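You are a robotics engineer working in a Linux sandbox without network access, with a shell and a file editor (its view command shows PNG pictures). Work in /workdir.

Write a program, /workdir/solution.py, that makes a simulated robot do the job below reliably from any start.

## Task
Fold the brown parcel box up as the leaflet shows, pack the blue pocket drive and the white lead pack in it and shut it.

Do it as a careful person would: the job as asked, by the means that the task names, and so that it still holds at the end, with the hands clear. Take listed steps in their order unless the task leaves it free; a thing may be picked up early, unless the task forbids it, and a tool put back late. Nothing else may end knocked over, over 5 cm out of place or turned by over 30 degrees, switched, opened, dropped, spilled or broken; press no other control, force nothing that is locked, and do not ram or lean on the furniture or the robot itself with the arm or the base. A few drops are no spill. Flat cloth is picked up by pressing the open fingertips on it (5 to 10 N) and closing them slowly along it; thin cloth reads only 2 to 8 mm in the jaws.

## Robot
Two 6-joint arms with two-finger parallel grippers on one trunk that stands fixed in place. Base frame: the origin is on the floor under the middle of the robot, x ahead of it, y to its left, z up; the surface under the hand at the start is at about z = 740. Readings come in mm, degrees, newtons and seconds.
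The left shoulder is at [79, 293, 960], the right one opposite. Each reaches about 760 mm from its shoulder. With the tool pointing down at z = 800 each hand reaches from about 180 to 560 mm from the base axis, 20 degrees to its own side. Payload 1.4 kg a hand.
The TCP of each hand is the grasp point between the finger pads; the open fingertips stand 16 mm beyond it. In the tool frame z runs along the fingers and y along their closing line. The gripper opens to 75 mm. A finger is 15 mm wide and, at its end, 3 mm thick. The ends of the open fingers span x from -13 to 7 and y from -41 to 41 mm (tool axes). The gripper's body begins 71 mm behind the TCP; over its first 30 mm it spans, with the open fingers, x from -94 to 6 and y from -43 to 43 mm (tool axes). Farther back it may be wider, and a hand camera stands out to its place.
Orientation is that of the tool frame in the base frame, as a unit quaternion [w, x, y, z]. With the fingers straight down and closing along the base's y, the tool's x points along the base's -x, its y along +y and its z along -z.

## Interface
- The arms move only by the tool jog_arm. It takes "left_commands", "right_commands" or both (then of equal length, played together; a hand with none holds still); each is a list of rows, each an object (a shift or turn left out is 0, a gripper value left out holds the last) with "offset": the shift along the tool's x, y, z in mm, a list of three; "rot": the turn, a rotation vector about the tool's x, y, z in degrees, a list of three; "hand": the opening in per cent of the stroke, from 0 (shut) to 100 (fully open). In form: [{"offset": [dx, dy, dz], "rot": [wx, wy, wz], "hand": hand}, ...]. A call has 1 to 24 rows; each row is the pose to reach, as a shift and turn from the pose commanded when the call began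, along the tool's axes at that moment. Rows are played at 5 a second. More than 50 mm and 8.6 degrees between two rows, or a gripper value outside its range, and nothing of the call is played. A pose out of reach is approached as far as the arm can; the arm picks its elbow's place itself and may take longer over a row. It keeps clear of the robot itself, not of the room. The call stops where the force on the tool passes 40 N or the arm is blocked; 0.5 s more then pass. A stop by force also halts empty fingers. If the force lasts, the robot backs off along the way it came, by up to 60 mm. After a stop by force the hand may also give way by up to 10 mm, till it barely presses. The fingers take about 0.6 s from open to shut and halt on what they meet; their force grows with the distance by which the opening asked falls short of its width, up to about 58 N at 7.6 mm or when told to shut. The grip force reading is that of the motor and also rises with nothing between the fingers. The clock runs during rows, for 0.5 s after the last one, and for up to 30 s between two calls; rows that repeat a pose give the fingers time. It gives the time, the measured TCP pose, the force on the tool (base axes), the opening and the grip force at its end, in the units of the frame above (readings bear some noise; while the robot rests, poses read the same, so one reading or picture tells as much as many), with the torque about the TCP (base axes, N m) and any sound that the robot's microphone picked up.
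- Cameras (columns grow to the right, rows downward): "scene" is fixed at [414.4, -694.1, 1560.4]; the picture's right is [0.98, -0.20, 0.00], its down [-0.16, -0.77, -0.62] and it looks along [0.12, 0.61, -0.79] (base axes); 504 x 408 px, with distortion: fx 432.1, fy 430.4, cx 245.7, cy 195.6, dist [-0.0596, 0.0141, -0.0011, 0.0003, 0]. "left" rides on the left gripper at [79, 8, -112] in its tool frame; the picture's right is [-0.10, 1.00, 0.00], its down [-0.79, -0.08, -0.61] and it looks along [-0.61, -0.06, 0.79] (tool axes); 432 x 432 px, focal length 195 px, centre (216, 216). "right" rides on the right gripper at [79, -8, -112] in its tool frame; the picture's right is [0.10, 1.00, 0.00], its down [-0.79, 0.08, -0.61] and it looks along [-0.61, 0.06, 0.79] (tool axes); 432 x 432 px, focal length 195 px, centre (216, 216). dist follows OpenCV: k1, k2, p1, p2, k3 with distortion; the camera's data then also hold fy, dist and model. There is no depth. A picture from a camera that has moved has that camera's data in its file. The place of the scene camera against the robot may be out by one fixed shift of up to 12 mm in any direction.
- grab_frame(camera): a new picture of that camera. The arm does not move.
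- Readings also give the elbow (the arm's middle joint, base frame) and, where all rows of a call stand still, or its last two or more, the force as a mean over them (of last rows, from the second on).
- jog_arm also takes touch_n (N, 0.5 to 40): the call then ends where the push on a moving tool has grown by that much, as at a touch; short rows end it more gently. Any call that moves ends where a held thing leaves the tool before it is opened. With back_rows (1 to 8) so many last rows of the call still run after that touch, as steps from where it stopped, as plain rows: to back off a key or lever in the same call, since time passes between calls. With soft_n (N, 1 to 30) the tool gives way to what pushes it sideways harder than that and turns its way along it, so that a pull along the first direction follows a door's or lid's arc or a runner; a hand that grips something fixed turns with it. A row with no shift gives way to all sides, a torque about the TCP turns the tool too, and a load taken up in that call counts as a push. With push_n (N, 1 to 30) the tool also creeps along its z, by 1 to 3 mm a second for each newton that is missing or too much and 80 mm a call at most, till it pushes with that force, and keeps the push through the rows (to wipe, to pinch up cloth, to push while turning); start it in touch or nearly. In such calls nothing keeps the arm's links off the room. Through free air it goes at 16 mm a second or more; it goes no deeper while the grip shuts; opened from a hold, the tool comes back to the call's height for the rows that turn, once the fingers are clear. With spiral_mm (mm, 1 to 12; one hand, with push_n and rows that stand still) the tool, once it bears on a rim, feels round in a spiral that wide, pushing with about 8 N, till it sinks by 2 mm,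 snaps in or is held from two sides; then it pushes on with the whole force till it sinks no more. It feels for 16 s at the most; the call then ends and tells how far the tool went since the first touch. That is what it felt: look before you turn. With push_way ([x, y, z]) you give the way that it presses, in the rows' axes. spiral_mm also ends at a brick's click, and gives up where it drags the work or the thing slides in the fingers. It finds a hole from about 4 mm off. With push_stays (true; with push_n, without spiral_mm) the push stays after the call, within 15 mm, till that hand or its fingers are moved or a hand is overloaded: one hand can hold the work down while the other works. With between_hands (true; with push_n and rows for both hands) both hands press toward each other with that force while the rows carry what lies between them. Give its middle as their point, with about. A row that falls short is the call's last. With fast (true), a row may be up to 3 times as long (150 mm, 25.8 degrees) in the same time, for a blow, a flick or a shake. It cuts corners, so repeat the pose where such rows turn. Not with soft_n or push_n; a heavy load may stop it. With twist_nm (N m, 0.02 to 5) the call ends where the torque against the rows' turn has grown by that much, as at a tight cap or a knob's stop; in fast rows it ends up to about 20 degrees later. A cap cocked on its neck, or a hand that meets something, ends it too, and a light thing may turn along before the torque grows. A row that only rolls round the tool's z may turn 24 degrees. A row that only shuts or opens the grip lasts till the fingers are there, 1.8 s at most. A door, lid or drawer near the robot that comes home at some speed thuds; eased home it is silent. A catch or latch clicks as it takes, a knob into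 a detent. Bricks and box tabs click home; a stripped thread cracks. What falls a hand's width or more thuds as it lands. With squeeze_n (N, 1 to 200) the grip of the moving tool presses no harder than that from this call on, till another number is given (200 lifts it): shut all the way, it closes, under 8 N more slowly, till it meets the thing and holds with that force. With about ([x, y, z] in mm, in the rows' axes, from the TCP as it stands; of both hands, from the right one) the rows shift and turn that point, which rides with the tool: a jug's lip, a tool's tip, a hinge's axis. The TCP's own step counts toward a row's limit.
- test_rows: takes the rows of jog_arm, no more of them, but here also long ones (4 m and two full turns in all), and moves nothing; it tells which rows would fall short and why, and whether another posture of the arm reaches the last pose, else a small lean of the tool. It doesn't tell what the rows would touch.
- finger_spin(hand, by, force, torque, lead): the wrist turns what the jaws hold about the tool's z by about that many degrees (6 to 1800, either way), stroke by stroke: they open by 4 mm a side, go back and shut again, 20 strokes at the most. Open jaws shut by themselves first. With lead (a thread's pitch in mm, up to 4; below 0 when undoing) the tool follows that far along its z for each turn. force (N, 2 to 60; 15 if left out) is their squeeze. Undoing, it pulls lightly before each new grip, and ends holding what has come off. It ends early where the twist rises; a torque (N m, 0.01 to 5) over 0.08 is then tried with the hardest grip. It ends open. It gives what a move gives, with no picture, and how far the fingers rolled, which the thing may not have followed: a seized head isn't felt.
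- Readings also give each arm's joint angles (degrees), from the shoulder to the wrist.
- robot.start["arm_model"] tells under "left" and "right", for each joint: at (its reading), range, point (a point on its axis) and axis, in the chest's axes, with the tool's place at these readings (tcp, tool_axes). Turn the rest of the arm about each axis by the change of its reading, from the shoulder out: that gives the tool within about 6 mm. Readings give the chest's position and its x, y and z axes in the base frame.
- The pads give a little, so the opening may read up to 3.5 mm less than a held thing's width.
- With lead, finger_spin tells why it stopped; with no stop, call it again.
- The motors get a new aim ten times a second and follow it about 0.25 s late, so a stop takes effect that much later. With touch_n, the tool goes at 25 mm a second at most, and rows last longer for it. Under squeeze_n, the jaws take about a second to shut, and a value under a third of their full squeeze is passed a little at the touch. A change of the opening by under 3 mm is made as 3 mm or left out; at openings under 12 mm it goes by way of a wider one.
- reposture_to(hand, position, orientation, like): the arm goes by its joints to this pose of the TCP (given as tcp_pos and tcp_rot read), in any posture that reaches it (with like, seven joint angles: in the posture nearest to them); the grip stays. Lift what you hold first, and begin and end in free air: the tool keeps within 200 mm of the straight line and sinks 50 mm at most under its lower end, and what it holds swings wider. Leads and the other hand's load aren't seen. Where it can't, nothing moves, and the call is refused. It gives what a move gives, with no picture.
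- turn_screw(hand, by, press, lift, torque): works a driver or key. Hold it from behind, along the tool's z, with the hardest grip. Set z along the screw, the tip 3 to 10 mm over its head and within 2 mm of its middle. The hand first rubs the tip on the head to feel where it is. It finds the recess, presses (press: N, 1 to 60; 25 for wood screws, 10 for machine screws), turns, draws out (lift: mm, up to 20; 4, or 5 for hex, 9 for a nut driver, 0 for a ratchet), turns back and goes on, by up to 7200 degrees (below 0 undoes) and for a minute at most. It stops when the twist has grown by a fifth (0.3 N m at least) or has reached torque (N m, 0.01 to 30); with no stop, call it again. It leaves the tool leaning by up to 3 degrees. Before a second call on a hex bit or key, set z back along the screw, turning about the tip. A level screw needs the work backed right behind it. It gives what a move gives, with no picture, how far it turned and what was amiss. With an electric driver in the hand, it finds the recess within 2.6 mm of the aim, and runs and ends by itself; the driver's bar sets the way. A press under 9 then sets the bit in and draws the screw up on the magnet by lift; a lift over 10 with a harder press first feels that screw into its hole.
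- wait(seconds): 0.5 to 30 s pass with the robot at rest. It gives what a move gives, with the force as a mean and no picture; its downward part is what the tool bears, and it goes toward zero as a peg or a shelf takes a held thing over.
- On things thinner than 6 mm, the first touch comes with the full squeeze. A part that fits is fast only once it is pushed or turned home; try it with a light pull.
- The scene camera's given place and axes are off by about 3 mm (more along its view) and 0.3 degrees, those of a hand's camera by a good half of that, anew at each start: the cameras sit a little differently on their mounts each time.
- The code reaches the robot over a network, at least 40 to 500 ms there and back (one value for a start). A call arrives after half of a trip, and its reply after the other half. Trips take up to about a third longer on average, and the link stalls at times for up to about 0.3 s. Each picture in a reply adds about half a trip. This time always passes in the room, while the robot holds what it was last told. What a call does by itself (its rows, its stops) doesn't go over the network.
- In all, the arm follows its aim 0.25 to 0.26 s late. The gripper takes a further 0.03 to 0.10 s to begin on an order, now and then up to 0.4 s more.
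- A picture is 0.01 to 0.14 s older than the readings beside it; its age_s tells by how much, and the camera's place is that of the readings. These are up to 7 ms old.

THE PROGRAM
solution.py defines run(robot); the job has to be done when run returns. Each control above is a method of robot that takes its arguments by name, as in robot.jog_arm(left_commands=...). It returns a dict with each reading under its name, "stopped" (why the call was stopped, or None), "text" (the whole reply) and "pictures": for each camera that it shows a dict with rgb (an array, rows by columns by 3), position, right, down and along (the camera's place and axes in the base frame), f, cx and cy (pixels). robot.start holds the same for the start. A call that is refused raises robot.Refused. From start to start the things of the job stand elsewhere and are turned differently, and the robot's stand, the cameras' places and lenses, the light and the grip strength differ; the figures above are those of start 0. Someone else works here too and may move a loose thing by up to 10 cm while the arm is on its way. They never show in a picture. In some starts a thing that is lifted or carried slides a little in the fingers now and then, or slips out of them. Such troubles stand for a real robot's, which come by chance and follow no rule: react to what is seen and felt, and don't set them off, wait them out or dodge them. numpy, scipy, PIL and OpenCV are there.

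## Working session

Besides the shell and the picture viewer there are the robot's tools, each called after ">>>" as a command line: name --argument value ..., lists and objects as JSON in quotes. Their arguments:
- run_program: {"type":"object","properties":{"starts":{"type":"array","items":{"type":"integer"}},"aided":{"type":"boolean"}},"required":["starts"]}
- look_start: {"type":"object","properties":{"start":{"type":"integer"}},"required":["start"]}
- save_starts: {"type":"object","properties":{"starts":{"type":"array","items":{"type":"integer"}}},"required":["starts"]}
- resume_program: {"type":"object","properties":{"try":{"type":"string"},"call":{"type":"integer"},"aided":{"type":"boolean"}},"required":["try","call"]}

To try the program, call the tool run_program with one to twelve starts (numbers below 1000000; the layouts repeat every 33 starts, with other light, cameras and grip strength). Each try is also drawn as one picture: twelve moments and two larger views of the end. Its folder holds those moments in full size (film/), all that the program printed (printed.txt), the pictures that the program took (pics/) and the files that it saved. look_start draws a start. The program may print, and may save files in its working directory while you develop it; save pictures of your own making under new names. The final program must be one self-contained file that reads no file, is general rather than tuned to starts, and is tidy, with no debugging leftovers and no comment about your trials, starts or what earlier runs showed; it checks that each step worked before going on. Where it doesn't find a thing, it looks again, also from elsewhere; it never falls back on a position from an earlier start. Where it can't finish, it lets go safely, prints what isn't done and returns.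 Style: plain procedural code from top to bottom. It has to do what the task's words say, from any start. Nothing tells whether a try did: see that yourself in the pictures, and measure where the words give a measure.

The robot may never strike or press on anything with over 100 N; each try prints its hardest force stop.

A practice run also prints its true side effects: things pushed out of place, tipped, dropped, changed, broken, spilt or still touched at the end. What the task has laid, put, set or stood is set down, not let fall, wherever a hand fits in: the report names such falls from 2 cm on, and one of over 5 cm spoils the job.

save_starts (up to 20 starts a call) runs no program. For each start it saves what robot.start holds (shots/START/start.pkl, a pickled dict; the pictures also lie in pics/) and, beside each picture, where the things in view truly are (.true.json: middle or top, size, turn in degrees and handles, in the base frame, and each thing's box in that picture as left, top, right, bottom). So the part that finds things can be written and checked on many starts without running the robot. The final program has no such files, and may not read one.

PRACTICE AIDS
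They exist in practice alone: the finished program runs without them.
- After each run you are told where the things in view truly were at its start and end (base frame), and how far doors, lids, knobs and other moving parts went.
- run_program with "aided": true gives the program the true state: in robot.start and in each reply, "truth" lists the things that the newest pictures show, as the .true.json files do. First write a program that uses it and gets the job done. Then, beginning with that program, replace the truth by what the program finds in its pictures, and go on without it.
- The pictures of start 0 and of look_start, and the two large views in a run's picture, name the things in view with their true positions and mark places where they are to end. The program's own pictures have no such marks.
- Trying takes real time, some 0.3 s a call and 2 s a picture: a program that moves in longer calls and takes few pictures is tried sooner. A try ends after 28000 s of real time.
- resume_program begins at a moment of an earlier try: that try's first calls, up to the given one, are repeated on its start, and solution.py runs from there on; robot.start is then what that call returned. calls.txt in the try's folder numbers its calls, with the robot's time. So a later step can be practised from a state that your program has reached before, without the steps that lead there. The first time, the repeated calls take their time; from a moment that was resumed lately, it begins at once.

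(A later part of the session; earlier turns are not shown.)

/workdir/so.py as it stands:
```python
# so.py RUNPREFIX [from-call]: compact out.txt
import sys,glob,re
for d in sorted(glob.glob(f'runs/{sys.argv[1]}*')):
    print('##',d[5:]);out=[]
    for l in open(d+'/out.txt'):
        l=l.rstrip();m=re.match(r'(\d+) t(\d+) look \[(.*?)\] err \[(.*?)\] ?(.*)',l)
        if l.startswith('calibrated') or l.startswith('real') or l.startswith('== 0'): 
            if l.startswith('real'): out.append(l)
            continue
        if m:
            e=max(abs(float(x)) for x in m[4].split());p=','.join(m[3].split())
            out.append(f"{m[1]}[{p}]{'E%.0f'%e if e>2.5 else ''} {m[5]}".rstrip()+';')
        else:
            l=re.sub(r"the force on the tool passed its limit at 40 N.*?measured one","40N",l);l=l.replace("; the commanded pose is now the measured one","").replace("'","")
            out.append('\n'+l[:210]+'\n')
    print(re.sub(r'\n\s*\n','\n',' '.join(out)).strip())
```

```bash
cd /workdir && python3 so.py 068 | tail -80; cat f/g_fold.py
```

```text
## 068_start14
== 4 fold_front call 309 t 677.2 be+:80 be-:83 fe+:80 fe-:76 s+:83
 313[413,-96,186] F=2(0); 326[414,-95,186] F=31(30) T=-1(1); 330[413,-96,186] F=31(30) T=-2(1); 344[413,-95,186] F=50(51) T=43(49) I=50(43); 357[414,-96,186] F=59(51) T=72(48) I=54(62); 
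  !! 363 [lock:1359, fold_front:1367] [heard: click, click]
 370[414,-96,187]; 376[415,-96,187]; 
== 5 fold_flap_and_wings call 376 t 838.3 be+:80 be-:82 F90 fe+:90 fe-:90 I99 s+:89 s-:89 T80
 379[414,-99,187] fl=-2(0); 
  !! 382 [act:1128, fold_alone:1132] [stopped in row 16 (right hand): the held thing left the tool]
 388[414,-96,187] fl=20(20); 396[414,-97,187] fl=55(54); 398[415,-98,187] w+=-1(0); 406[416,-97,187] w+=14(16); 414[421,-92,189] w+=39(38); 422[421,-93,189] w+=74(72); 430[389,-81,180]; 439[388,-84,180] w+=89(88); 441[388,-85,180] w-=-0(0); 
  !! 444 [act:1128, fold_alone:1132] [stopped in row 16 (right hand): the held thing left the tool]
 450[385,-82,179] w-=21(22); 458[387,-83,179] w-=55(52); 466[390,-83,180] w-=74(72); 
  !! 469 [act:1128, fold_alone:1132] [stopped in row 9 (right hand): the force on the tool passed its limit at 45 N (the readings are from after the stop)]
Folding the wing-: stopped in row 9 (right hand): the force on the tool passed its limit at 45 N (the readings are from after the stop).
 474[385,-82,177] w-=72(72); 
  !! 477 [act:1128, fold_alone:1132] [stopped in row 10 (right hand): the force on the tool passed its limit at 47 N (the readings are from after the stop)]
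Folding the wing-: stopped in row 10 (right hand): the force on the tool passed its limit at 47 N (the readings are from after the stop).
 482[383,-82,174] w-=73(72); 
  !! 485 [act:1128, fold_alone:1132] [stopped in row 9 (right hand): the force on the tool passed its limit at 44 N (the readings are from after the stop)]
Folding the wing-: stopped in row 9 (right hand): the force on the tool passed its limit at 44 N (the readings are from after the stop).
 490[381,-84,173] w-=73(72); 
  !! 493 [act:1128, fold_alone:1132] [stopped in row 9 (right hand): the force on the tool passed its limit at 47 N (the readings are from after the stop)]
Folding the wing-: stopped in row 9 (right hand): the force on the tool passed its limit at 47 N (the readings are from after the stop).
 497[378,-83,171] w-=73(72); 
  !! 500 [act:1128, fold_alone:1132] [stopped in row 8 (right hand): the force on the tool passed its limit at 48 N (the readings are from after the stop)]
Folding the wing-: stopped in row 8 (right hand): the force on the tool passed its limit at 48 N (the readings are from after the stop).
 505[376,-84,169] w-=73(72); 
  !! 508 [act:1128, fold_alone:1132] [stopped in row 8 (right hand): the force on the tool passed its limit at 49 N (the readings are from after the stop)]
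Folding the wing-: stopped in row 8 (right hand): the force on the tool passed its limit at 49 N (the readings are from after the stop).
 513[373,-84,167] w-=73(72); 
  !! 516 [act:1128, fold_alone:1132] [stopped in row 8 (right hand): the force on the tool passed its limit at 52 N (the readings are from after the stop)]
Folding the wing-: stopped in row 8 (right hand): the force on the tool passed its limit at 52 N (the readings are from after the stop).
 521[371,-85,166] w-=73(72); 
  !! 524 [act:1128, fold_alone:1132] [stopped in row 8 (right hand): the force on the tool passed its limit at 47 N (the readings are from after the stop)]
Folding the wing-: stopped in row 8 (right hand): the force on the tool passed its limit at 47 N (the readings are from after the stop).
 529[370,-86,165] w-=73(72); 
  !! 532 [act:1128, fold_alone:1132] [stopped in row 8 (right hand): the force on the tool passed its limit at 49 N (the readings are from after the stop)]
Folding the wing-: stopped in row 8 (right hand): the force on the tool passed its limit at 49 N (the readings are from after the stop).
 537[368,-88,163] w-=73(72); 
FAILED Folding the wing- did not work be+:79 be-:82 fl53 F90 fe+:90 fe-:90 I99 s+:90 s-:89 T80 w+:88 w-:72
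 real 821
# ---------------------------------------------------------------- folding

# Creases that one hand folds alone: a point on it, the bearing of its panel, the panel's length, where to look from.
CREASES = {'side+': ((HALF_X, 0), 0, WALL, 70), 'side-': ((-HALF_X, 0), 180, WALL, 70),
           'wing+': ((WING_X, 220), 0, WING, 260), 'wing-': ((-WING_X, 220), 180, WING, 260),
           'flap': ((0, 283.5), 90, FLAP, 280)}


def crease_stroke(name, camera_side):
    """One fingertip pins the card inside the crease; the other takes the panel's edge and rolls it over that tip.

    Folded card springs back by half, so a stroke begins where the last one left the panel, and the last one
    presses the panel nearly flat. Gives the way down, the pinned part and the rest."""
    point, heading, length, _ = CREASES[name]
    K, angle, press, most = frame((*point, 0), turn(Z, heading)), max(S['box']['angles'][name], 0), 20.0, 38.0
    inset = 10 if angle < 4 else min(66 - length * cos(angle), length + 7)
    tilt, span, rim = -3, inset + length * cos(angle), length * sin(angle)

    def axes(roll):
        return turn(Y, -roll) @ tool_axes(camera_side * Y)

    def pin(roll, gap, force, lift=0.0, jaws=None, inward=0.0, lead=0.0):
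        return moved(K, touch((-inset - inward, 0, CARD + lift), axes(roll), gap, (lead, 0, -force), -X, jaws=jaws))

    def gap_at(roll, overlap=rim - span * sin(tilt)):
        """The opening at which the panel's edge lies that far up the outer finger."""
        return min(inset * cos(roll) + np.sqrt(max(length**2 - (overlap + inset * sin(roll))**2, 0)), OPEN)

    def flatten(fold, force):
        s = inset * sin(most)
        along, up = s * cos(fold) + 1.5 * sin(fold), s * sin(fold) - 1.5 * cos(fold) + 1.5
        gap, slant = np.hypot(inset + along, up - CARD), 0.6 * (180 - fold)
        roll = min(most, bearing(up - CARD - 2, inset + along))
        return moved(K, touch((along, 0, up), axes(roll), gap, (-force * sin(slant), 0, -force * cos(slant))))

    down = [pin(tilt, min(span + 11, OPEN), force, lift, inward=3) for lift, force in
            ((55 + rim, 0), (15 + rim, 0), (17, 0), (4, 0), (-1, 0), (0, 0.4 * press), (0, 0.8 * press))]
    rolls, pinned, flat = np.linspace(tilt, most, 9), down[-1:] * 2, []
    if angle < 55:
        gap = gap_at(most)
        pinned += [pin(tilt, span, press, jaws=span - 13)] * 4
        pinned += [pin(a, gap_at(a), press, jaws=gap_at(a) - 13) for a in rolls[1:]]
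        if angle > 27:
            gaps = np.linspace(gap, inset * cos(most), 5)[1:]
            pinned += [pin(most, gap, press, jaws=max(gap - 13, gaps[-1] - 4), lead=-3) for gap in gaps]
            gap = gaps[-1]
    else:
        gap, folds = inset * cos(most) + 1.5, np.linspace(134, 166, 7)
        pinned += [pin(a, gap_at(a, 12), press, lead=-a / 16) for a in rolls[1:]]
        pinned += [pin(most, g, press, lead=-4) for g in np.linspace(gap_at(most, 12), gap, 5)]
        flat = [flatten(fold, length / 3) for fold in folds] + [flatten(folds[-1], length / 3)] * 2
        flat += [flatten(fold, length / 3 * (fold - 110) / 66) for fold in folds[-2::-1]] + [pin(most, gap, press / 2)]
    out = [pin(most - 20 * t, gap + t * (OPEN - gap), press * (0.9 - 0.8 * t), lead=2) for t in np.arange(1, 7) / 6]
    out += [pin(most - back, OPEN, 0, lift) for lift, back in ((4, 20), (25, 26), (55, 32), (90, 36))]
    return down, pinned + pinned[-1:], flat + out


def fold_alone(name, enough, tries):
    """Folds a side, a wing or the flap till it stays at that angle."""
    box, behind = S['box'], -1 if name[-1] == '-' else 1
    ways = [(hand, side * behind * outward(hand)[1]) for hand in (S['back hand'], S['front hand']) for side in MARK]
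    if name[:4] != 'side':
        ways = ways[:2]
    used = [ways[0][0], (box['angles'][name] - 5, box['angles'][name] + 5)]

    def done():
        hand, limits = used
        park(other(hand))
        creases = {name: limits}
        if name[:4] == 'side' and limits[1] > 90:
            creases.update({ear + name[4]: (-35, 8) for ear in ('front ear', 'back ear')})
        look_at_box({hand: CREASES[name][3] * outward(hand)[1]}, creases)
        return box['angles'][name] >= enough

    def act():
        hand, side = ways[ready_for([{hand: sum(crease_stroke(name, side), [])} for hand, side in ways])]
        down, pinned, out = crease_stroke(name, side)
        before = box['angles'][name]
        used[:] = hand, (max(before - 8, -2), min(before + 55, 102))
        park(other(hand))
        go_to(hand, down[0])
        follow({hand: down}, 25)
        follow({hand: pinned}, squeeze_n=14, push_n=19)
        follow({hand: out})
        box['angles'][name] = np.interp(before, (0, 25, 54, 55, 90), (12, 48, 72, 84, 92))

    until(f'Folding the {name}', done, act, tries)


def hand_axes(hand, lean, roll=0.0):
    return turn(Y, roll) @ tool_axes(outward(hand), lean)


def hold_path(hand, y, force):
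    """Closed fingers come down on the base and pin it."""
    return [touch((0, y, CARD + z), hand_axes(hand, 33), push=-f * Z, across=4)
            for z, f in ((90, 0), (50, 0), (15, 0), (4, 0), (0, 0), (0, force / 2), (0, force))]


def hold(hand, path):
    go_to(hand, path[0])
    follow({hand: path})


def let_go(hand, path):
    follow({hand: path[-3::-1]})


def ear_job(end, s):
    """One hand clamps the side wall; the other swings its ear round and squeezes it back against that wall."""
    worker = S['front hand'] if end < 0 else S['back hand']
    holder, name, tilt = other(worker), ('front ear' if end < 0 else 'back ear') + MARK[s], 85.5
    up, R = np.array([s * cos(tilt), 0, sin(tilt)]), hand_axes(holder, 30 if s > 0 else 38, s * (90 - tilt))
    grip = np.array([s * HALF_X, 63 if end < 0 else -38, CARD / 2]) + 26 * up
    clamp = [touch(grip + z * up, R, jaws=jaws, push=-force * Z)
             for z, jaws, force in ((70, 37, 0), (30, 37, 0), (0, 37, 0), (0, 0, 0), (0, 0, 6), (0, 0, 12))]
    R = hand_axes(worker, 25) if s > 0 else hand_axes(worker, 27, 12)
    hinge = np.array([s * (HALF_X + 45 * cos(tilt)), end * EAR_Y, 28])

    def swing(angle, effort=1.0):
        along, off = np.array([-s * sin(angle), end * cos(angle), 0]), np.array([s * cos(angle), end * sin(angle), 0])
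        point = hinge + 35 * along + (1.5 + 13 * max(cos(angle), 0) + 12 * abs(sin(angle))) * off
        gap = s * (hinge - point)[0] + 1.5
        if angle < 140:
            gap = np.clip(gap + np.interp(angle, (110, 140), (20, 0)), 20, OPEN)
        return touch(point, R, gap, -effort * np.interp(angle, (0, 90, 130, 145), (0, 2, 2.4, 0)) * off, -s * X)

    start = min(S['box']['angles'][name], 60)
    first = swing(start - 18, 0)
    sweep = [beside(first, 50 * Z), beside(first, 20 * Z), first] + [swing(a) for a in np.arange(start, 100, 11)]
    squeeze = [swing(a) for a in np.linspace(105, 174, 8)]
    back = [swing(a, 0) for a in np.linspace(174, 70, 7)[1:]]
    return name, holder, worker, clamp, sweep, squeeze, back + [beside(back[-1], 50 * Z)]


def ear_needs(end, s):
    _, holder, worker, clamp, sweep, squeeze, back = ear_job(end, s)
    return {holder: clamp, worker: sweep + squeeze + back}


def look_with_both(creases=None, front=-130, back=130):
    look_at_box({S['front hand']: front, S['back hand']: back}, creases)


def fold_ear(end, s):
    box, name = S['box'], ear_job(end, s)[0]
    limits, strokes = [box['angles'][name] - 12, box['angles'][name] + 12], []

    def done():
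        side = box['angles']['side' + MARK[s]]
        look_with_both({name: limits, 'side' + MARK[s]: (side - 6, side + 6)})
        return box['angles'][name] >= (80 if len(strokes) < 2 else 70)

    def act():
        ready_for([ear_needs(end, s)])
        _, holder, worker, clamp, sweep, squeeze, back = ear_job(end, s)
        limits[:] = min(box['angles'][name], 40) - 15, 100
        make_room(worker)
        go_to(holder, clamp[0])
        follow({holder: clamp[:3]}, 30)
        follow({holder: clamp[3:4] * 4 + clamp[4:]}, squeeze_n=200)
        go_to(worker, sweep[0])
        follow({worker: sweep})
        follow({worker: squeeze + squeeze[-1:] * 3 + back}, squeeze_n=20)
        box['angles'][name] = 80.0
        strokes.append(name)
        follow({holder: [clamp[3], beside(clamp[3], NONE, 20), clamp[2], clamp[2], clamp[0]]})

    until(f'Folding the {name}', done, act, 5)


def make_room(hand):
    """Keeps the hand on its own side of the box, so that the other one can come in."""
    if at(inv(pose_of(S['box'])), hand_now(hand)['point']) @ outward(hand) < 115:
        park(hand)


def across_axes(lean):
    """The jaws close along the box's y, the camera faces the robot, and the top leans to the box's front."""
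    return turn(X, lean) @ tool_axes(X)


def across_touch(point, lean, gap=0.0, push=NONE, way=Y, jaws=None):
    return touch(point, across_axes(lean), gap, push, way, -2, jaws)


def frontward(angle):
    return np.array([0, -cos(angle), sin(angle)])


def on_front(wall, top, inner, s):
    """The point s mm down the outside of the inner wall, for these angles of the front's three creases."""
    angle = wall + top + inner
    return (np.array([8, -HALF_Y, CARD / 2]) + WALL * frontward(wall) + STRIP * frontward(wall + top)
            + s * frontward(angle) + CARD / 2 * frontward(angle - 90))


def front_angles():
    return np.array([max(S['box']['angles'][name], 0) for name in ('front', 'top', 'inner')])


def front_lift():
    """A finger feels along the table for the front's far edge and lifts it by friction. Gives these three parts."""
    rest = front_angles()
    edge = on_front(*rest, INNER)
    overlap = min(edge[2], 12)

    def at_edge(point, inward=0.0, down=0.0):
        return across_touch(point - overlap * Z, 8, 50, (0, inward, -down), -Y)

    way = [at_edge(edge - 8 * Y + z * Z) for z in (60, 20, 5)]
    feel = [at_edge(edge - 8 * Y, 0, 4)] * 5 + [at_edge(edge, force, 4) for force in (0, 3, 6, 8, 8, 8, 6)]
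    lift = [at_edge(on_front(*rest + (a, *[np.interp(a, (0, 15, 60), (0, 7, 13))] * 2), INNER), 5 - a / 40)
            for a in (0, 2, 6, 12, *np.linspace(20, 68 - rest[0], 6))]
    return way, feel, lift + [beside(lift[-1], (0, -y, z)) for y, z in ((5, -2), (30, -8), (50, 10))]


def front_roll():
    """Brings the front wall up and the inner wall over the ears, and squeezes the two nearly together."""
    rest = front_angles()

    def rolling(*angles, inward=0.0, down=0.0):
        point, edge = on_front(*angles, 21), on_front(*angles, INNER)
        point = edge - 26 * Z if edge[1] < point[1] else point
        return across_touch(np.maximum(point - 2 * sin(sum(angles)) * Y, (0, -200, 21)), 25, 38, (0, inward, -down))

    def raising(wall, gap):
        point = np.array([8, -HALF_Y, CARD / 2]) + 35 * frontward(wall) + CARD / 2 * frontward(wall - 90)
        return across_touch(point, 52, gap, np.interp(wall, (50, 88), (0, 4)) * frontward(wall + 90), -Y)

    def squeezing(inner, s, lean):
        point = on_front(86, 92, inner, s)
        return across_touch(point, lean, (point[1] + 85.3) / cos(lean), 250 / s * cos(178 + inner) * Z)

    if rest[1] + rest[2] < 60:
        first = rolling(*rest)
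        stages = [(*rest, 0, 0), (*np.maximum(rest, (88, 6, 5)), 4, 0), (*np.maximum(rest, (91, 14, 9)), 7, 1),
                  (*np.maximum(rest, (91, 38, 12)), 5, 7), (90, 62, 14, 3, 10), (81, 78, 15, -2, 9), (87, 90, 18, 1, 10)]
        over = [beside(first, (0, -15, z)) for z in (70, 30, 0)] + [first]
        for a, b, n in zip(stages, stages[1:], (10, 5, 5, 5, 5, 5)):
            over += [rolling(*row[:3], inward=row[3], down=row[4]) for row in np.linspace(a, b, n + 1)[1:]]
    else:
        first = raising(rest[0] - 14, OPEN)
        over = [beside(first, d * frontward(38)) for d in (90, 40, 0)]
        over += [raising(wall, OPEN) for wall in np.linspace(rest[0] - 8, 88, 8)] + [raising(88, gap) for gap in (60, 48, 40)]
    return over, [squeezing(*row) for row in np.linspace((28, 21, 22), (74, 26, 0), 10)]


def on_walls(gap, z, down=0.0, lean=0.0, jaws=None):
    """The jaws stand astride the double front wall, one finger on its outside."""
    return across_touch((8, -83.1, z), lean, gap, -down * Z, -Y, jaws)


def front_tabs():
    """The jaws slide down and shut the double wall, so that its tabs drop into their slots; then the way out."""
    lower = [on_walls(*row) for row in ((19, 24, 4), (22, 17, 6), (26, 10, 6), (28, 7, 4), (28, 10, -1))]
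    close = [on_walls(gap, 11) for gap in (24, 20, 16)] + [on_walls(9.7, 11, jaws=7.5)] * 6
    close += [on_walls(9.7, 11, down, jaws=7.5) for down in (8, 16, 22, 26, 26, 26, 26, 10, 0)]
    out = [on_walls(gap, 10, 0, lean) for gap, lean in np.linspace((13, 0), (OPEN, 42), 9)]
    return lower, close, out + [beside(out[-1], (0, -y, z)) for y, z in ((15, 8), (45, 35), (70, 80))]


def front_press():
    """Closed fingertips push the double wall's top down till the tabs click."""
    return [across_touch((8, -77, z), 0, push=-down * Z) for z, down in
            ((90, 0), (70, 0), (58, 0), (54, 0), (53, 5), (52, 10), (52, 15), (52, 20), (52, 24), (52, 24), (52, 0), (90, 0))]


def front_needs():
    path = sum(front_lift() + front_roll() + front_tabs(), [])
    return {S['back hand']: hold_path(S['back hand'], 45, 18), S['front hand']: path}


def fold_front():
    box, front, back = S['box'], S['front hand'], S['back hand']
    pin, limits, presses = hold_path(back, 45, 18), {'front': (-2, 55)}, []

    def pin_base():
        ready_for([front_needs()])
        make_room(front)
        hold(back, pin)

    def raised():
        look_with_both(limits, -160)
        return box['angles']['front'] > 25

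    def lift():
        pin_base()
        way, feel, up = front_lift()
        go_to(front, way[0])
        follow({front: way}, 25, 0)
        follow({front: feel}, **({'push_n': 4} if box['angles']['front'] < 5 else {}))
        follow({front: up})
        limits.update(top=(-3, 30))
        let_go(back, pin)

    def locked():
        look_with_both(limits)
        return box['angles']['front'] > 82 and len(presses) >= (1 if S['clicks'] >= 2 else 3)

    def lock():
        if box['angles']['front'] > 82:
            rise(front, free_height())
            go_to(front, front_press()[0])
            presses.append(front)
            return follow({front: front_press()})
        pin_base()
        (over, squeeze), (lower, close, out) = front_roll(), front_tabs()
        go_to(front, over[0])
        box['angles'].update(front=48.0, top=45.0, inner=50.0)
        limits.update(front=(-2, 96), top=(0, 100), inner=(0, 110))
        follow({front: over})
        follow({front: squeeze + lower}, squeeze_n=200)
        follow({front: close})
        follow({front: out})
        if S['clicks']:
            box['angles'].update(front=90.0, top=88.0, inner=92.0)
            limits.clear()
        let_go(back, pin)

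    until('Lifting the front', raised, lift, 6)
    until('Locking the front wall', locked, lock, 7)


def backward(angle):
    return np.array([0, cos(angle), sin(angle)])


def on_lid(wall, lid, s, off=0.0):
    """The point s mm along the lid and off mm outside it."""
    return np.array([0, HALF_Y, CARD / 2]) + WALL * backward(wall) + s * backward(wall + lid) + off * backward(wall + lid - 90)


def back_swing():
    """The flap is pinched, and back wall and lid swing up by it as one. Gives the way in, the swing and the way out."""
    angles = S['box']['angles']
    start = max(angles['back'], 0)

    def on_flap(wall, jaws=0.0, s=19):
        lid = min(0.25 * (wall - start) + angles['lid'], 10)
        angle = wall + lid + np.interp(wall, (start, start + 30, 84), (angles['flap'], 45, 25))
        push = (0.8 * backward(wall + lid + 90) + 2 * backward(wall + lid)) * min((wall - start) / 15, 1) * (jaws == 0)
        R = across_axes(angle - 90) @ turn(Y, -25)
        return touch(on_lid(wall, lid, LID) + s * backward(angle), R, push=push, across=-2, jaws=jaws)

    swing = [on_flap(start)] * 4 + [on_flap(a) for a in np.linspace(start + 3, 84, 16)] + [on_flap(84)] * 2
    swing += [on_flap(a) for a in np.linspace(84, 36, 8)[1:]]
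    return ([on_flap(start, 30, s) for s in (90, 45, 19)], swing,
            [on_flap(36, jaws, s) for jaws, s in ((15, 19), (40, 19), (40, 19), (40, 70))])


def back_needs():
    return {S['front hand']: hold_path(S['front hand'], -30, 15), S['back hand']: sum(back_swing(), [])}


def raise_back():
    box, front, back = S['box'], S['front hand'], S['back hand']
    pin, limits = hold_path(front, -30, 15), {'flap': (30, 90)}

    def done():
        look_with_both(limits, back=260)
        return box['angles']['back'] > 22

    def act():
        ready_for([back_needs()])
        way_in, swing, way_out = back_swing()
        limits.update(back=(-2, 50), lid=(-12, 25))
        limits['flap'] = limits.pop('flap')
        make_room(back)
        hold(front, pin)
        go_to(back, way_in[0])
        follow({back: way_in}, 25)
        follow({back: swing + way_out}, squeeze_n=200)
        box['angles'].update(back=31.0, lid=0.0, flap=50.0)
        let_go(front, pin)

    until('Raising the back wall', done, act, 3)


def lid_push(angle, effort=1.0, off=0.0):
    """The back hand's waypoint for the lid at that angle to the table; late on, its other finger backs the wall."""
    angles = S['box']['angles']
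    start = min(angles['back'] + angles['lid'], 60)
    wall = np.interp(angle, (start, 102), (min(angles['back'], start), 90.5))
    point = on_lid(wall, angle - wall, np.interp(angle, (70, 105), (125, 66)), 1.5 + off + np.interp(angle, (30, 70), (18, 0)))
    push = effort * np.interp(angle, (start, start + 20, 100, 110), (0, 0.7, 1, 2.5)) * backward(angle + 90)
    lean = np.interp(angle, (120, 152, 168, 180), (-50, -35, -25, -22.5))
    R = across_axes(lean) @ turn(Y, np.interp(angle, (70, 120), (-15, 0)))
    return touch(point, R, np.interp(angle, (100, 125), (0, OPEN)), push, -Y, -2)


def lid_moves():
    """The stages of shutting the lid, each as hand: waypoints."""
    front, back, angles = S['front hand'], S['back hand'], S['box']['angles']
    start, rest = min(angles['back'] + angles['lid'], 60), min(angles['flap'], 75)

    def on_strip(z, force=0.0, y=-77):
        return across_touch((0, y, z), 52, push=(0, 0.3 * force, -force))

    def on_flap(lid, flap, off=0.0):
        point = on_lid(90.5, lid - 90.5, LID) + 28 * backward(lid + flap) + (3.5 + off) * backward(lid + flap - 90)
        return across_touch(point, 52, push=0.13 * max(flap - rest, 0) * backward(lid + flap + 90))

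    first, last = lid_push(start, 0, 8), lid_push(180, 0)
    together = np.linspace(152, 169, 9)
    return [{front: [on_strip(100), on_strip(65), on_strip(56), on_strip(52, 5), on_strip(52, 10), on_strip(52, 10)]},
            {back: [beside(first, (0, 100, 90)), beside(first, (0, 70, 10)), beside(first, (0, 35, 5)), first]
             + [lid_push(a) for a in np.linspace(start, 150, 36)[1:]]},
            {front: [on_strip(52), on_strip(60, 0, -85), on_strip(75, 0, -115), on_strip(125, 0, -125), on_flap(150, rest, 12)]
             + [on_flap(150, a) for a in np.linspace(rest, 108, 10)] + [on_flap(150, 108)]},
            {front: [on_flap(a, 108) for a in together] + [on_flap(169, 108)], back: [lid_push(a) for a in together]},
            {front: [on_strip(60, 0, -80), on_strip(80, 0, -120), on_strip(100, 0, -150)]},
            {back: [lid_push(a) for a in (171, 173, 175, 177, 178, 179, 179, 179)] + [last]
             + [beside(last, (0, y, z)) for y, z in ((4, 3), (9, 15), (15, 30), (40, 90))]}]


def lid_needs():
    return {hand: sum((stage.get(hand, []) for stage in lid_moves()), []) for hand in HANDS}


def shut_lid():
    box, limits = S['box'], {}

    def done():
        look_with_both(limits, back=130 if limits else 260)
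        return box['angles']['back'] + box['angles']['lid'] > 174

    def act():
        ready_for([lid_needs()])
        stages = lid_moves()
        make_room(S['back hand'])
        limits.update(back=(20, 96), lid=(0, 100))
        for k, stage in enumerate(stages):
            for hand, path in stage.items() if k < 2 else ():
                rise(hand, free_height())
                go_to(hand, path[0])
            follow(stage)
        box['angles'].update(back=89.0, lid=91.0, flap=90.0)

    until('Shutting the lid', done, act, 3)
```

View /workdir/runs/068_start14/film.png

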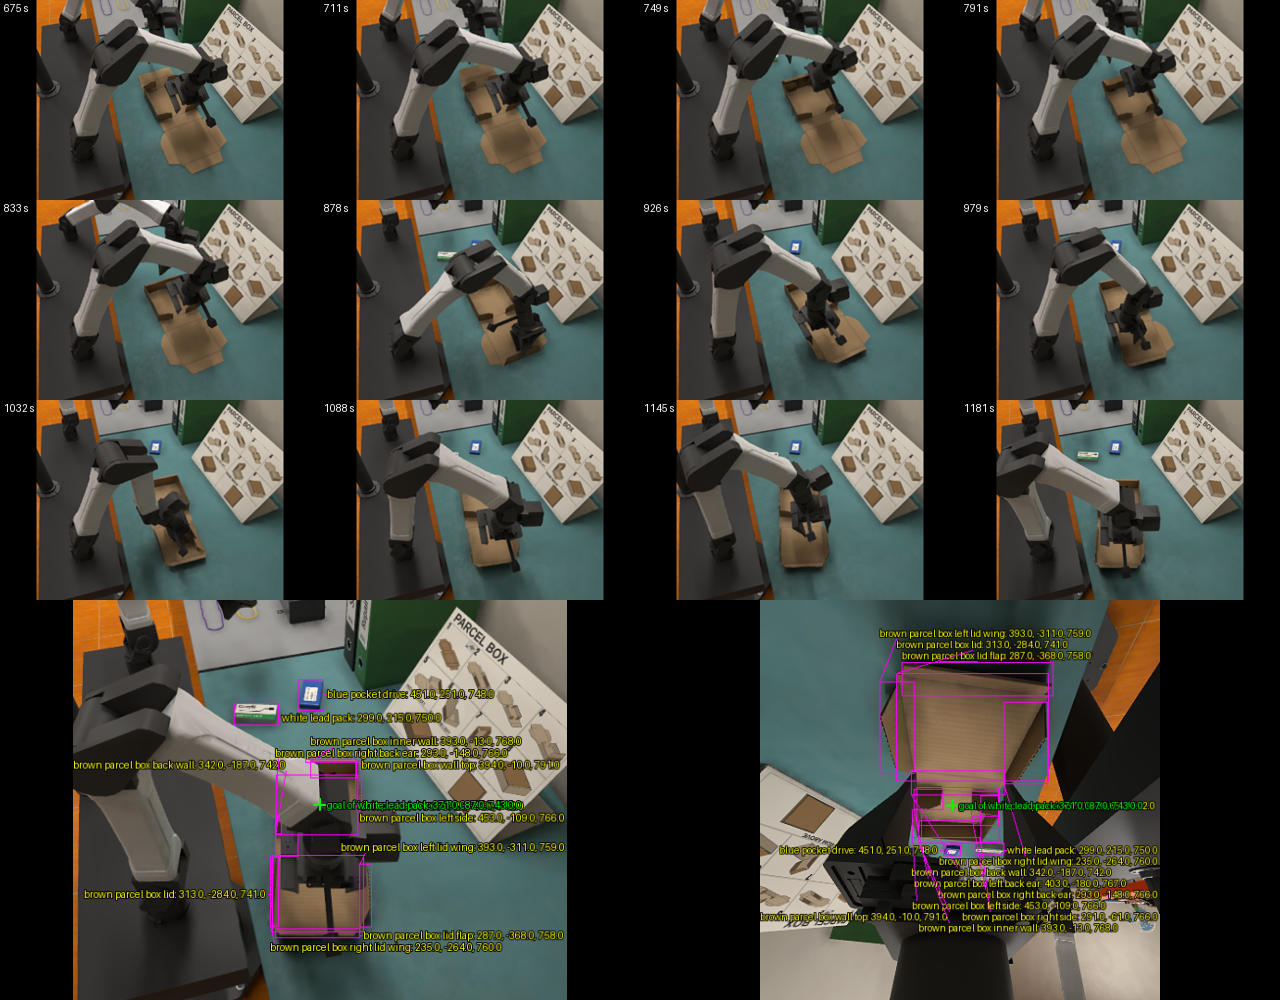

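```bash
cd /workdir && cat f/a_geometry.py f/b_things.py f/d_motion.py
```

```text
"""Folds a parcel box from its flat blank, packs the drive and the lead pack in it and shuts it."""
import re
from contextlib import suppress

import cv2
import numpy as np
from scipy.optimize import least_squares
from scipy.spatial.transform import Rotation

X, Y, Z = np.eye(3)
NONE = np.zeros(3)
HANDS = ('left', 'right')
SIDE = {'left': 1.0, 'right': -1.0}
TABLE = 740.0
TIP = 16.0
OPEN = 75.0

# What is known during a run: the robot, its last reply, the commanded poses, the fitted arms, the things.
S = {}


class Failed(Exception):
    """A step that did not work."""


# ---------------------------------------------------------------- geometry

def sin(degrees):
    return np.sin(np.radians(degrees))


def cos(degrees):
    return np.cos(np.radians(degrees))


def bearing(y, x):
    return np.degrees(np.arctan2(y, x))


def wrapped(degrees):
    return (degrees + 180) % 360 - 180


def dot(a, b):
    return (a * b).sum(-1)


def unit(v):
    return np.asarray(v, float) / (np.linalg.norm(v, axis=-1, keepdims=True) + 1e-12)


def turn(axis, degrees=1.0):
    return cv2.Rodrigues(np.radians(degrees) * np.asarray(axis, float))[0]


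def turn_vector(R):
    return np.degrees(Rotation.from_matrix(R).as_rotvec())


def frame(p=NONE, R=np.eye(3)):
    T = np.eye(4)
    T[:3, :3], T[:3, 3] = R, p
    return T


def inv(T):
    return frame(-T[:3, :3].T @ T[:3, 3], T[:3, :3].T)


def at(T, points):
    return np.asarray(points, float) @ T[:3, :3].T + T[:3, 3]


def blend(A, B, t):
    R = A[:3, :3] @ turn(turn_vector(A[:3, :3].T @ B[:3, :3]), t)
    return frame(A[:3, 3] + t * (B[:3, 3] - A[:3, 3]), R)


def apart(A, B):
    return np.linalg.norm(A[:3, 3] - B[:3, 3]), np.linalg.norm(turn_vector(A[:3, :3].T @ B[:3, :3]))


def on_table(places, flip=1.0):
    """Frames on the table for places (x, y, heading); a flip of -1 mirrors the frame's x."""
    x, y, heading = np.moveaxis(np.asarray(places, float), -1, 0)
    T = np.tile(np.eye(4), x.shape + (1, 1))
    T[..., 0, 0], T[..., 1, 0] = flip * cos(heading), flip * sin(heading)
    T[..., 0, 1], T[..., 1, 1] = -sin(heading), cos(heading)
    T[..., 0, 3], T[..., 1, 3], T[..., 2, 3] = x, y, TABLE
    return T


def lattice(*ranges):
    return np.stack(np.meshgrid(*ranges, indexing='ij'), -1).reshape(-1, len(ranges)).astype(float)


def around(reach, step):
    return np.arange(-int(reach / step), int(reach / step) + 1) * float(step)


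def tool_axes(camera_side, lean=0.0):
    """Axes of a tool that points down, its camera to that side and its top leaning the same way."""
    x = unit(camera_side)
    return turn(np.cross(Z, x), lean) @ np.column_stack([x, np.cross(-Z, x), -Z])


def touch(point, R, gap=0.0, push=NONE, way=X, across=-3.0, jaws=None):
    """A waypoint: of jaws open by gap, the fingertip that lies that way is at the point and pushes so there."""
    point = np.asarray(point, float)
    pose = frame(point - R @ (across, np.sign(R[:, 1] @ way) * gap / 2, TIP), R)
    return dict(pose=pose, jaws=gap if jaws is None else jaws, push=np.asarray(push, float), point=point)


def moved(T, waypoint):
    """The waypoint carried along by T; a mirroring T swaps the fingers."""
    pose = T @ waypoint['pose'] @ np.diag([1, np.sign(np.linalg.det(T)), 1, 1])
    return dict(waypoint, pose=pose, push=T[:3, :3] @ waypoint['push'], point=at(T, waypoint['point']))


def beside(waypoint, shift, jaws=None):
    """The waypoint shifted, with no push."""
    return dict(moved(frame(shift), waypoint), push=NONE, jaws=waypoint['jaws'] if jaws is None else jaws)


# ---------------------------------------------------------------- the arms

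UPPER, FORE, WRIST, FORE_BEND = 264.0, 252.2, 74.0, 103.77
WRIST_IN_TOOL = np.array([-44.0, 0.0, -166.3])
LOW = np.array([-140.0, -88.0, 16.0, -88.0, -88.0, -118.0])
HIGH = np.array([140.0, 118.0, 175.0, 88.0, 88.0, 118.0])
LONGEST, STAND = 514.0, 162.0
TOOL_CORNERS = np.array([(105, 0, -112), (-94, 45, -85), (-94, -45, -85), (0, 70, -60), (0, -70, -60)])

# What is fitted for each arm: joint offsets, shift and tilt of its mount, turn and shift of its camera.
ARM_MEAN = np.array([0, 0.5, 0, 0, 0, 0] + [0, 0, -2] + [0, -1.0] + [0, 0, 0] + [0, 0, 0], float)
ARM_SPREAD = np.array([1.5, 1, 1, 3, 3, 3] + [10, 6, 4] + [0.3, 0.4] + [0.2] * 3 + [1.5] * 3, float)

# Degrees for each N m: what a joint bends unread, and what its motor yields; then its play in degrees.
SAG = np.array([0.03, 0.03, 0.06, 0.2, 0.38, 0.12])
GIVE = np.array([0.22, 0.19, 0.28, 4.4, 4.8, 4.6])
PLAY = np.array([0.0, 0.0, 0.0, 0.1, 0.12, 0.2])


def arm_base(hand):
    return np.array([60.0, 300.0 * SIDE[hand], 960.0])


def chain(hand, q):
    """Points and axes of the six joints, and the tool's pose."""
    out, across, _ = turn(Z, q[0]).T
    rise = np.array([90 - q[1], FORE_BEND - q[1] - q[2], 90 - q[1] - q[2] - q[3]])
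    links = np.outer(cos(rise), out) + np.outer(sin(rise), Z)
    shoulder = arm_base(hand) + 20 * out
    elbow = shoulder + UPPER * links[0]
    knuckle = elbow + FORE * links[1]
    wrist = knuckle + WRIST * links[2]
    hinge = sin(rise[2]) * out - cos(rise[2]) * Z
    R = np.column_stack([hinge, across, links[2]]) @ turn(X, q[4]) @ turn(Z, q[5])
    points = np.array([arm_base(hand), shoulder, elbow, knuckle, wrist, wrist])
    return points, np.array([Z, across, across, across, hinge, R[:, 2]]), frame(wrist - R @ WRIST_IN_TOOL, R)


def joints_for(hand, T):
    """Joint angles for tool poses, and by how many mm the arm could stretch farther."""
    R = T[..., :3, :3]
    wrist = R @ WRIST_IN_TOOL + T[..., :3, 3] - arm_base(hand)
    out = unit(wrist * (1, 1, 0))
    across = np.cross(Z, out)
    lean = np.clip(dot(R[..., 2], across), -0.9999, 0.9999)
    link = unit(R[..., 2] - lean[..., None] * across)
    hinge = np.cross(across, link)
    knuckle = wrist - WRIST * link
    r, h = dot(knuckle, out) - 20, knuckle[..., 2]
    d = np.clip(np.hypot(r, h), 20, UPPER + FORE - 0.01)
    q1 = 90 - bearing(h, r) - np.degrees(np.arccos((UPPER**2 + d**2 - FORE**2) / (2 * UPPER * d)))
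    q2 = np.degrees(np.arccos((d**2 - UPPER**2 - FORE**2) / (2 * UPPER * FORE))) + FORE_BEND - 90
    pitch = wrapped(bearing(link[..., 2], dot(link, out)) + 90) - 90
    q = np.stack([bearing(out[..., 1], out[..., 0]), q1, q2, 90 - q1 - q2 - pitch, -np.degrees(np.arcsin(lean)),
                  bearing(-dot(R[..., 1], hinge), dot(R[..., 0], hinge))], -1)
    return q, LONGEST - np.hypot(r, h)


def joint_errors(hand, q, fit):
    """True minus read joint angles: offsets, and sag and play under the arm's weight."""
    points, axes, T = chain(hand, q)
    centres = np.array([points[0], (points[1] + points[2]) / 2, (points[2] + points[3]) / 2,
                        (points[3] + points[4]) / 2, at(T, (-44, 0, -150)), at(T, (-35, 0, -85))])
    weights = np.triu(np.tile([0.0, 14.7, 9.8, 4.9, 3.9, 6.9], (6, 1)))
    lever = (weights @ centres - weights.sum(1)[:, None] * points) / 1000
    torque = lever[:, 0] * axes[:, 1] - lever[:, 1] * axes[:, 0]
    return fit[:6] + SAG * torque + PLAY * np.tanh(torque / 0.05)


def mount(hand, fit):
    return frame(arm_base(hand) + fit[6:9], turn((*fit[9:11], 0))) @ frame(-arm_base(hand))


def true_pose(hand, read, fit):
    q = joints_for(hand, read)[0]
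    return mount(hand, fit) @ chain(hand, q + joint_errors(hand, q, fit))[2]


def command_for(hand, waypoint):
    """The pose to command so that the soft arm truly stands at the waypoint and pushes as it says."""
    fit = S['fit'][hand]
    back = inv(mount(hand, fit))
    q = joints_for(hand, back @ waypoint['pose'])[0]
    points, axes, _ = chain(hand, q)
    torque = dot(np.cross(at(back, waypoint['point']) - points, waypoint['push']), axes) / 1000
    return chain(hand, np.clip(q - joint_errors(hand, q, fit) + GIVE * torque, LOW, HIGH))[2]


def reach_margin(hand, T):
    """How far true tool poses are from the arm's limits and the robot's stand, in degrees or steps of 3 mm."""
    fit = S['fit'][hand]
    q, stretch = joints_for(hand, inv(mount(hand, fit)) @ T)
    q = q - fit[:6]
    nearest = (T[..., 0, :3] @ TOOL_CORNERS.T).min(-1) + T[..., 0, 3]
    return np.minimum(np.minimum(q - LOW, HIGH - q).min(-1), np.minimum(stretch, nearest - STAND) / 3)


def read_pose(reply, hand):
    w, x, y, z = reply[hand + '_tcp_rot']
    return frame(reply[hand + '_tcp_pos'], Rotation.from_quat([x, y, z, w]).as_matrix())
# ---------------------------------------------------------------- the things

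# The blank in its own frame: x across, y from the front wall to the lid, z up from the table.
CARD, HALF_X, HALF_Y, WALL, EAR_Y = 3.0, 84.0, 81.6, 49.0, 78.3
STRIP, INNER, LID, FLAP, WING_X, WING = 6.7, 46.7, 152.9, 40.0, 79.4, 40.6
MARK = {1: '+', -1: '-'}


def both_halves(half):
    return half + [(-x, y) for x, y in half[::-1]]


def blank_panels():
    """name: (parent, point on the crease, crease axis, outline), parents first."""
    panels = {
        'base': (None, None, None, both_halves([(84, -81.6), (84, 81.6)])),
        'front': ('base', (0, -81.6), -X, both_halves([(84, -130.6), (84, -81.6)])),
        'top': ('front', (0, -130.6), -X, both_halves([(81, -137.3), (81, -130.6)])),
        'inner': ('top', (0, -137.3), -X, both_halves([(28.3, -184), (31.3, -187), (60.8, -187), (63.8, -184),
                                                       (78.1, -184), (81, -137.3)])),
        'back': ('base', (0, 81.6), X, both_halves([(84, 81.6), (84, 130.6)])),
        'lid': ('back', (0, 130.6), X, both_halves([(79.4, 130.6), (79.4, 283.5)])),
        'flap': ('lid', (0, 283.5), X, both_halves([(75, 283.5), (62, 323.5)])),
    }
    for s, mark in MARK.items():
        shapes = {
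            'side': ('base', (84, 0), -s * Y, [(84, -78.3), (133, -78.3), (133, 78.3), (84, 78.3)]),
            'front ear': ('side' + mark, (0, -78.3), -X, [(87.4, -137.8), (120.5, -137.8), (131.1, -119.8),
                                                          (131.1, -78.3), (87.4, -78.3)]),
            'back ear': ('side' + mark, (0, 78.3), X, [(87.4, 78.3), (131.1, 78.3), (131.1, 115.3), (120.8, 134.5),
                                                       (87.4, 134.5)]),
            'wing': ('lid', (79.4, 0), -s * Y, [(79.4, 137), (92, 141.6), (103.3, 152.7), (120, 179.5), (120, 261),
                                                (79.4, 277)]),
        }
        for name, (parent, point, axis, outline) in shapes.items():
            panels[name + mark] = (parent, (s * point[0], point[1]), axis, [(s * x, y) for x, y in outline[::s]])
    return panels


def new_thing(name, colour, thick, panels, holes=()):
    """A thing made of flat panels, with points along their edges and a chart of them at 2 pixels a mm."""
    owner, points, normals = [], [], []
    chart = np.full((1400, 1400), 255, np.uint8)
    outlines = [(k, k, panel[3]) for k, panel in enumerate(panels.values())] + [(0, 255, hole) for hole in holes]
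    for k, ink, outline in outlines:
        corners = np.array([(x, y, 0.0) for x, y in outline])
        cv2.fillPoly(chart, [np.round(corners[:, :2] * 2 + 700).astype(np.int32)], ink)
        for a, b in zip(corners, np.roll(corners, -1, 0)):
            n = int(np.linalg.norm(b - a) / 4 + 0.3)
            owner += [k] * n
            points += [a + (b - a) * (i + 0.5) / n for i in range(n)]
            normals += [np.cross(unit(b - a), Z)] * n
    return dict(name=name, colour=colour, thick=thick, panels=panels, chart=chart, owner=np.array(owner),
                points=np.array(points), normals=np.array(normals), place=None, flip=1.0, floor=0.0,
                angles={part: 0.0 for part in list(panels)[1:]})


def new_box():
    slots = [[(s * x, y) for x, y in [(28.4, -78.2), (28.4, -72.5), (63.6, -72.5), (63.6, -78.2)][::s]] for s in MARK]
    return new_thing('box', 'card', CARD, blank_panels(), slots)


def new_item(name, colour, length, width, height):
    outline = both_halves([(width / 2, -length / 2), (width / 2, length / 2)])
    return dict(new_thing(name, colour, height, {'body': (None, None, None, outline)}), half=np.array([width, length]) / 2)


def pose_of(thing):
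    return on_table(thing['place'], thing['flip'])


def panel_frames(thing, angles):
    """The frames of the panels' mid-planes in the thing's frame, for crease angles in degrees (0 is flat)."""
    frames = {}
    for name, (parent, point, axis, _) in thing['panels'].items():
        if parent is None:
            frames[name] = frame(Z * (thing['floor'] + thing['thick'] / 2))
        else:
            R, p = turn(axis, angles[name]), np.array([*point, 0.0])
            frames[name] = frames[parent] @ frame(p - R @ p, R)
    return np.array(list(frames.values()))


def placed(frames, owner, points):
    return dot(frames[owner, :3, :3], points[:, None]) + frames[owner, :3, 3]


def points_of(thing):
    """Points all over the thing as it is folded now, in its own frame."""
    points = placed(panel_frames(thing, thing['angles']), thing['owner'], thing['points'])
    return np.vstack([points[::5]] + [points[thing['owner'] == k].mean(0) for k in range(len(thing['panels']))])


def cast(thing, frames, eye, rays, panels):
    """Depth and number of the first face of these panels that each ray meets; -1 where it meets none."""
    depth, face = np.full(len(rays), np.inf), np.full(len(rays), -1)
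    for k in panels:
        start, way = at(inv(frames[k]), eye), rays @ frames[k, :3, :3]
        for level in (-thing['thick'] / 2, thing['thick'] / 2):
            t = (level - start[2]) / (way[:, 2] + 1e-9)
            cell = np.clip((start[:2] + t[:, None] * way[:, :2]) * 2 + 700.5, 0, 1399).astype(int)
            met = (t > 0) & (t < depth) & (thing['chart'][cell[:, 1], cell[:, 0]] == k)
            depth[met], face[met] = t[met], k
    return depth, face
# ---------------------------------------------------------------- moving

def call(name, **arguments):
    try:
        reply = getattr(S['robot'], name)(**arguments)
    except S['robot'].Refused as refusal:
        raise Failed(f'a call was refused ({refusal})')
    if name != 'grab_frame':
        S['reply'] = reply
    S['clicks'] += str(reply.get('heard', '')).count('click')
    return reply


def play(moves, mm=40.0, rest=1, **options):
    """Runs the hands through their lists of (commanded pose, jaws) together, in rows of mm at the most."""
    rows = {hand: [(S['command'][hand], S['jaws'][hand])] for hand in moves}
    for i in range(max(map(len, moves.values())) + rest):
        legs = {hand: (rows[hand][-1], path[min(i, len(path) - 1)]) for hand, path in moves.items()}
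        n = int(max(max(np.divide(apart(a[0], b[0]), (mm, 8.2))) for a, b in legs.values())) + 1
        for hand, (a, b) in legs.items():
            rows[hand] += [(blend(a[0], b[0], t), a[1] + t * (b[1] - a[1])) for t in np.arange(1, n + 1) / n]
    rows = {hand: path[1:] for hand, path in rows.items()}
    while all(rows.values()):
        for hand, path in rows.items():
            steps = [(inv(S['command'][hand]) @ T, jaws) for T, jaws in path[:24]]
            options[hand + '_commands'] = [dict(offset=D[:3, 3].tolist(), rot=turn_vector(D[:3, :3]).tolist(),
                                                hand=float(np.clip(100 * jaws / OPEN, 0, 100))) for D, jaws in steps]
        reply = call('jog_arm', **options)
        stop = reply['stopped'] or ''
        row = re.search(r'row (\d+)', stop)
        done = int(row.group(1)) if row else len(steps)
        short = max([0.0] + [float(n) for n in re.findall(r'short by ([\d.]+) mm', reply['text'])])
        for hand, path in rows.items():
            S['command'][hand], S['jaws'][hand] = path[done - 1]
            if stop or short > 10:
                S['command'][hand] = read_pose(reply, hand)
            if stop or short or 'push_n' in options:
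                S['adrift'].add(hand)
            rows[hand] = path[done:] or (path[-1:] if stop else [])
        if short > 10:
            raise Failed('a pose was out of reach')
        if stop and ('left the tool' not in stop or S['carrying']):
            raise Failed(stop)
        if stop:
            return play(rows, mm, 0, **options)


def follow(paths, mm=40.0, rest=1, **options):
    """Runs the hands through waypoints given in the box's frame."""
    B = pose_of(S['box'])
    follow_in_room({hand: [moved(B, point) for point in path] for hand, path in paths.items()}, mm, rest, **options)


def follow_in_room(paths, mm=40.0, rest=1, **options):
    play({hand: [(command_for(hand, point), point['jaws']) for point in path] for hand, path in paths.items()},
         mm, rest, **options)


def anchor(hand):
    """Rows count from the commanded pose, which pushes and stops alter: in free air, sets it anew."""
    reply = S['reply']
    distance, angle = apart(read_pose(reply, hand), S['command'][hand])
    if hand in S['adrift'] or distance > 5 or angle > 1.5:
        S['command'][hand] = read_pose(reply, hand)
        S['adrift'].discard(hand)
        with suppress(Failed):
            call('reposture_to', hand=hand, position=list(reply[hand + '_tcp_pos']),
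                 orientation=list(reply[hand + '_tcp_rot']), like=list(reply[hand + '_joint angles']))


def travel(hand, waypoint):
    """Goes through free air to a waypoint in the room: by the joints, and without sinking on the way."""
    for _ in range(2):
        anchor(hand)
        ends = [S['command'][hand], command_for(hand, waypoint)]
        if max(apart(*ends)) < 0.5 and S['jaws'][hand] == waypoint['jaws']:
            return
        start, end = (joints_for(hand, T)[0] for T in ends)
        n = int(max(np.abs(end - start).max() / 6, apart(*ends)[0] / 40)) + 2
        poses = [chain(hand, q)[2] for q in np.linspace(start, end, n)]
        for T, z in zip(poses, np.linspace(ends[0][2, 3], ends[1][2, 3], n)):
            T[2, 3] = max(T[2, 3], z)
        play({hand: [(T, waypoint['jaws']) for T in poses[1:]]}, 49)


def go_to(hand, waypoint):
    travel(hand, moved(pose_of(S['box']), waypoint))


def hand_now(hand):
    """The waypoint at which the hand stands."""
    T = true_pose(hand, read_pose(S['reply'], hand), S['fit'][hand])
    return touch(at(T, (-3, 0, TIP)), T[:3, :3], jaws=S['jaws'][hand])


def rise(hand, height):
    """Lifts the fingertips to that height: straight up, or a little toward the shoulder where the arm is stretched."""
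    here = hand_now(hand)
    climb, inward = TABLE + height - here['point'][2], unit((arm_base(hand) - here['point']) * (1, 1, 0))
    if climb > 5:
        tops = [beside(here, climb * Z + shift * inward) for shift in (0, 15, 30, 60)]
        margins = reach_margin(hand, np.array([top['pose'] for top in tops]))
        follow_in_room({hand: [tops[np.minimum(margins, 1).argmax()]]}, 30)


def free_height():
    """A height at which a hand passes over all of the box."""
    return max(110.0, points_of(S['box'])[:, 2].max() + 40)


def park(hand):
    spot = touch((300, 380 * SIDE[hand], TABLE + 190), tool_axes((-1, SIDE[hand], 0)), jaws=OPEN)
    if np.linalg.norm(hand_now(hand)['point'] - spot['point']) > 30:
        rise(hand, min(free_height(), 190))
        travel(hand, spot)


def other(hand):
    return HANDS[hand == 'left']


def back_off():
    """After a step went wrong: eases each hand's push, opens its fingers and draws it out along them."""
    S['carrying'] = False
    for hand in HANDS:
        here = hand_now(hand)
        jaws = min(S['reply'][hand + '_finger_gap'] + 12, OPEN)
        try:
            if here['point'][2] < TABLE + 100:
                out = unit(Z - here['pose'][:3, 2])
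                follow_in_room({hand: [beside(here, out * d, jaws) for d in (0, 0, 0, 0, 10, 100)]}, 15)
            anchor(hand)
        except Failed as trouble:
            print(f'The {hand} hand did not get clear: {trouble}.')


def until(what, done, act, tries):
    """Acts and looks again till the step is seen to be done."""
    for left in range(tries, -1, -1):
        try:
            if done():
                return
            if left:
                act()
        except Failed as trouble:
            print(f'{what}: {trouble}.')
            back_off()
    raise Failed(what + ' did not work')
```

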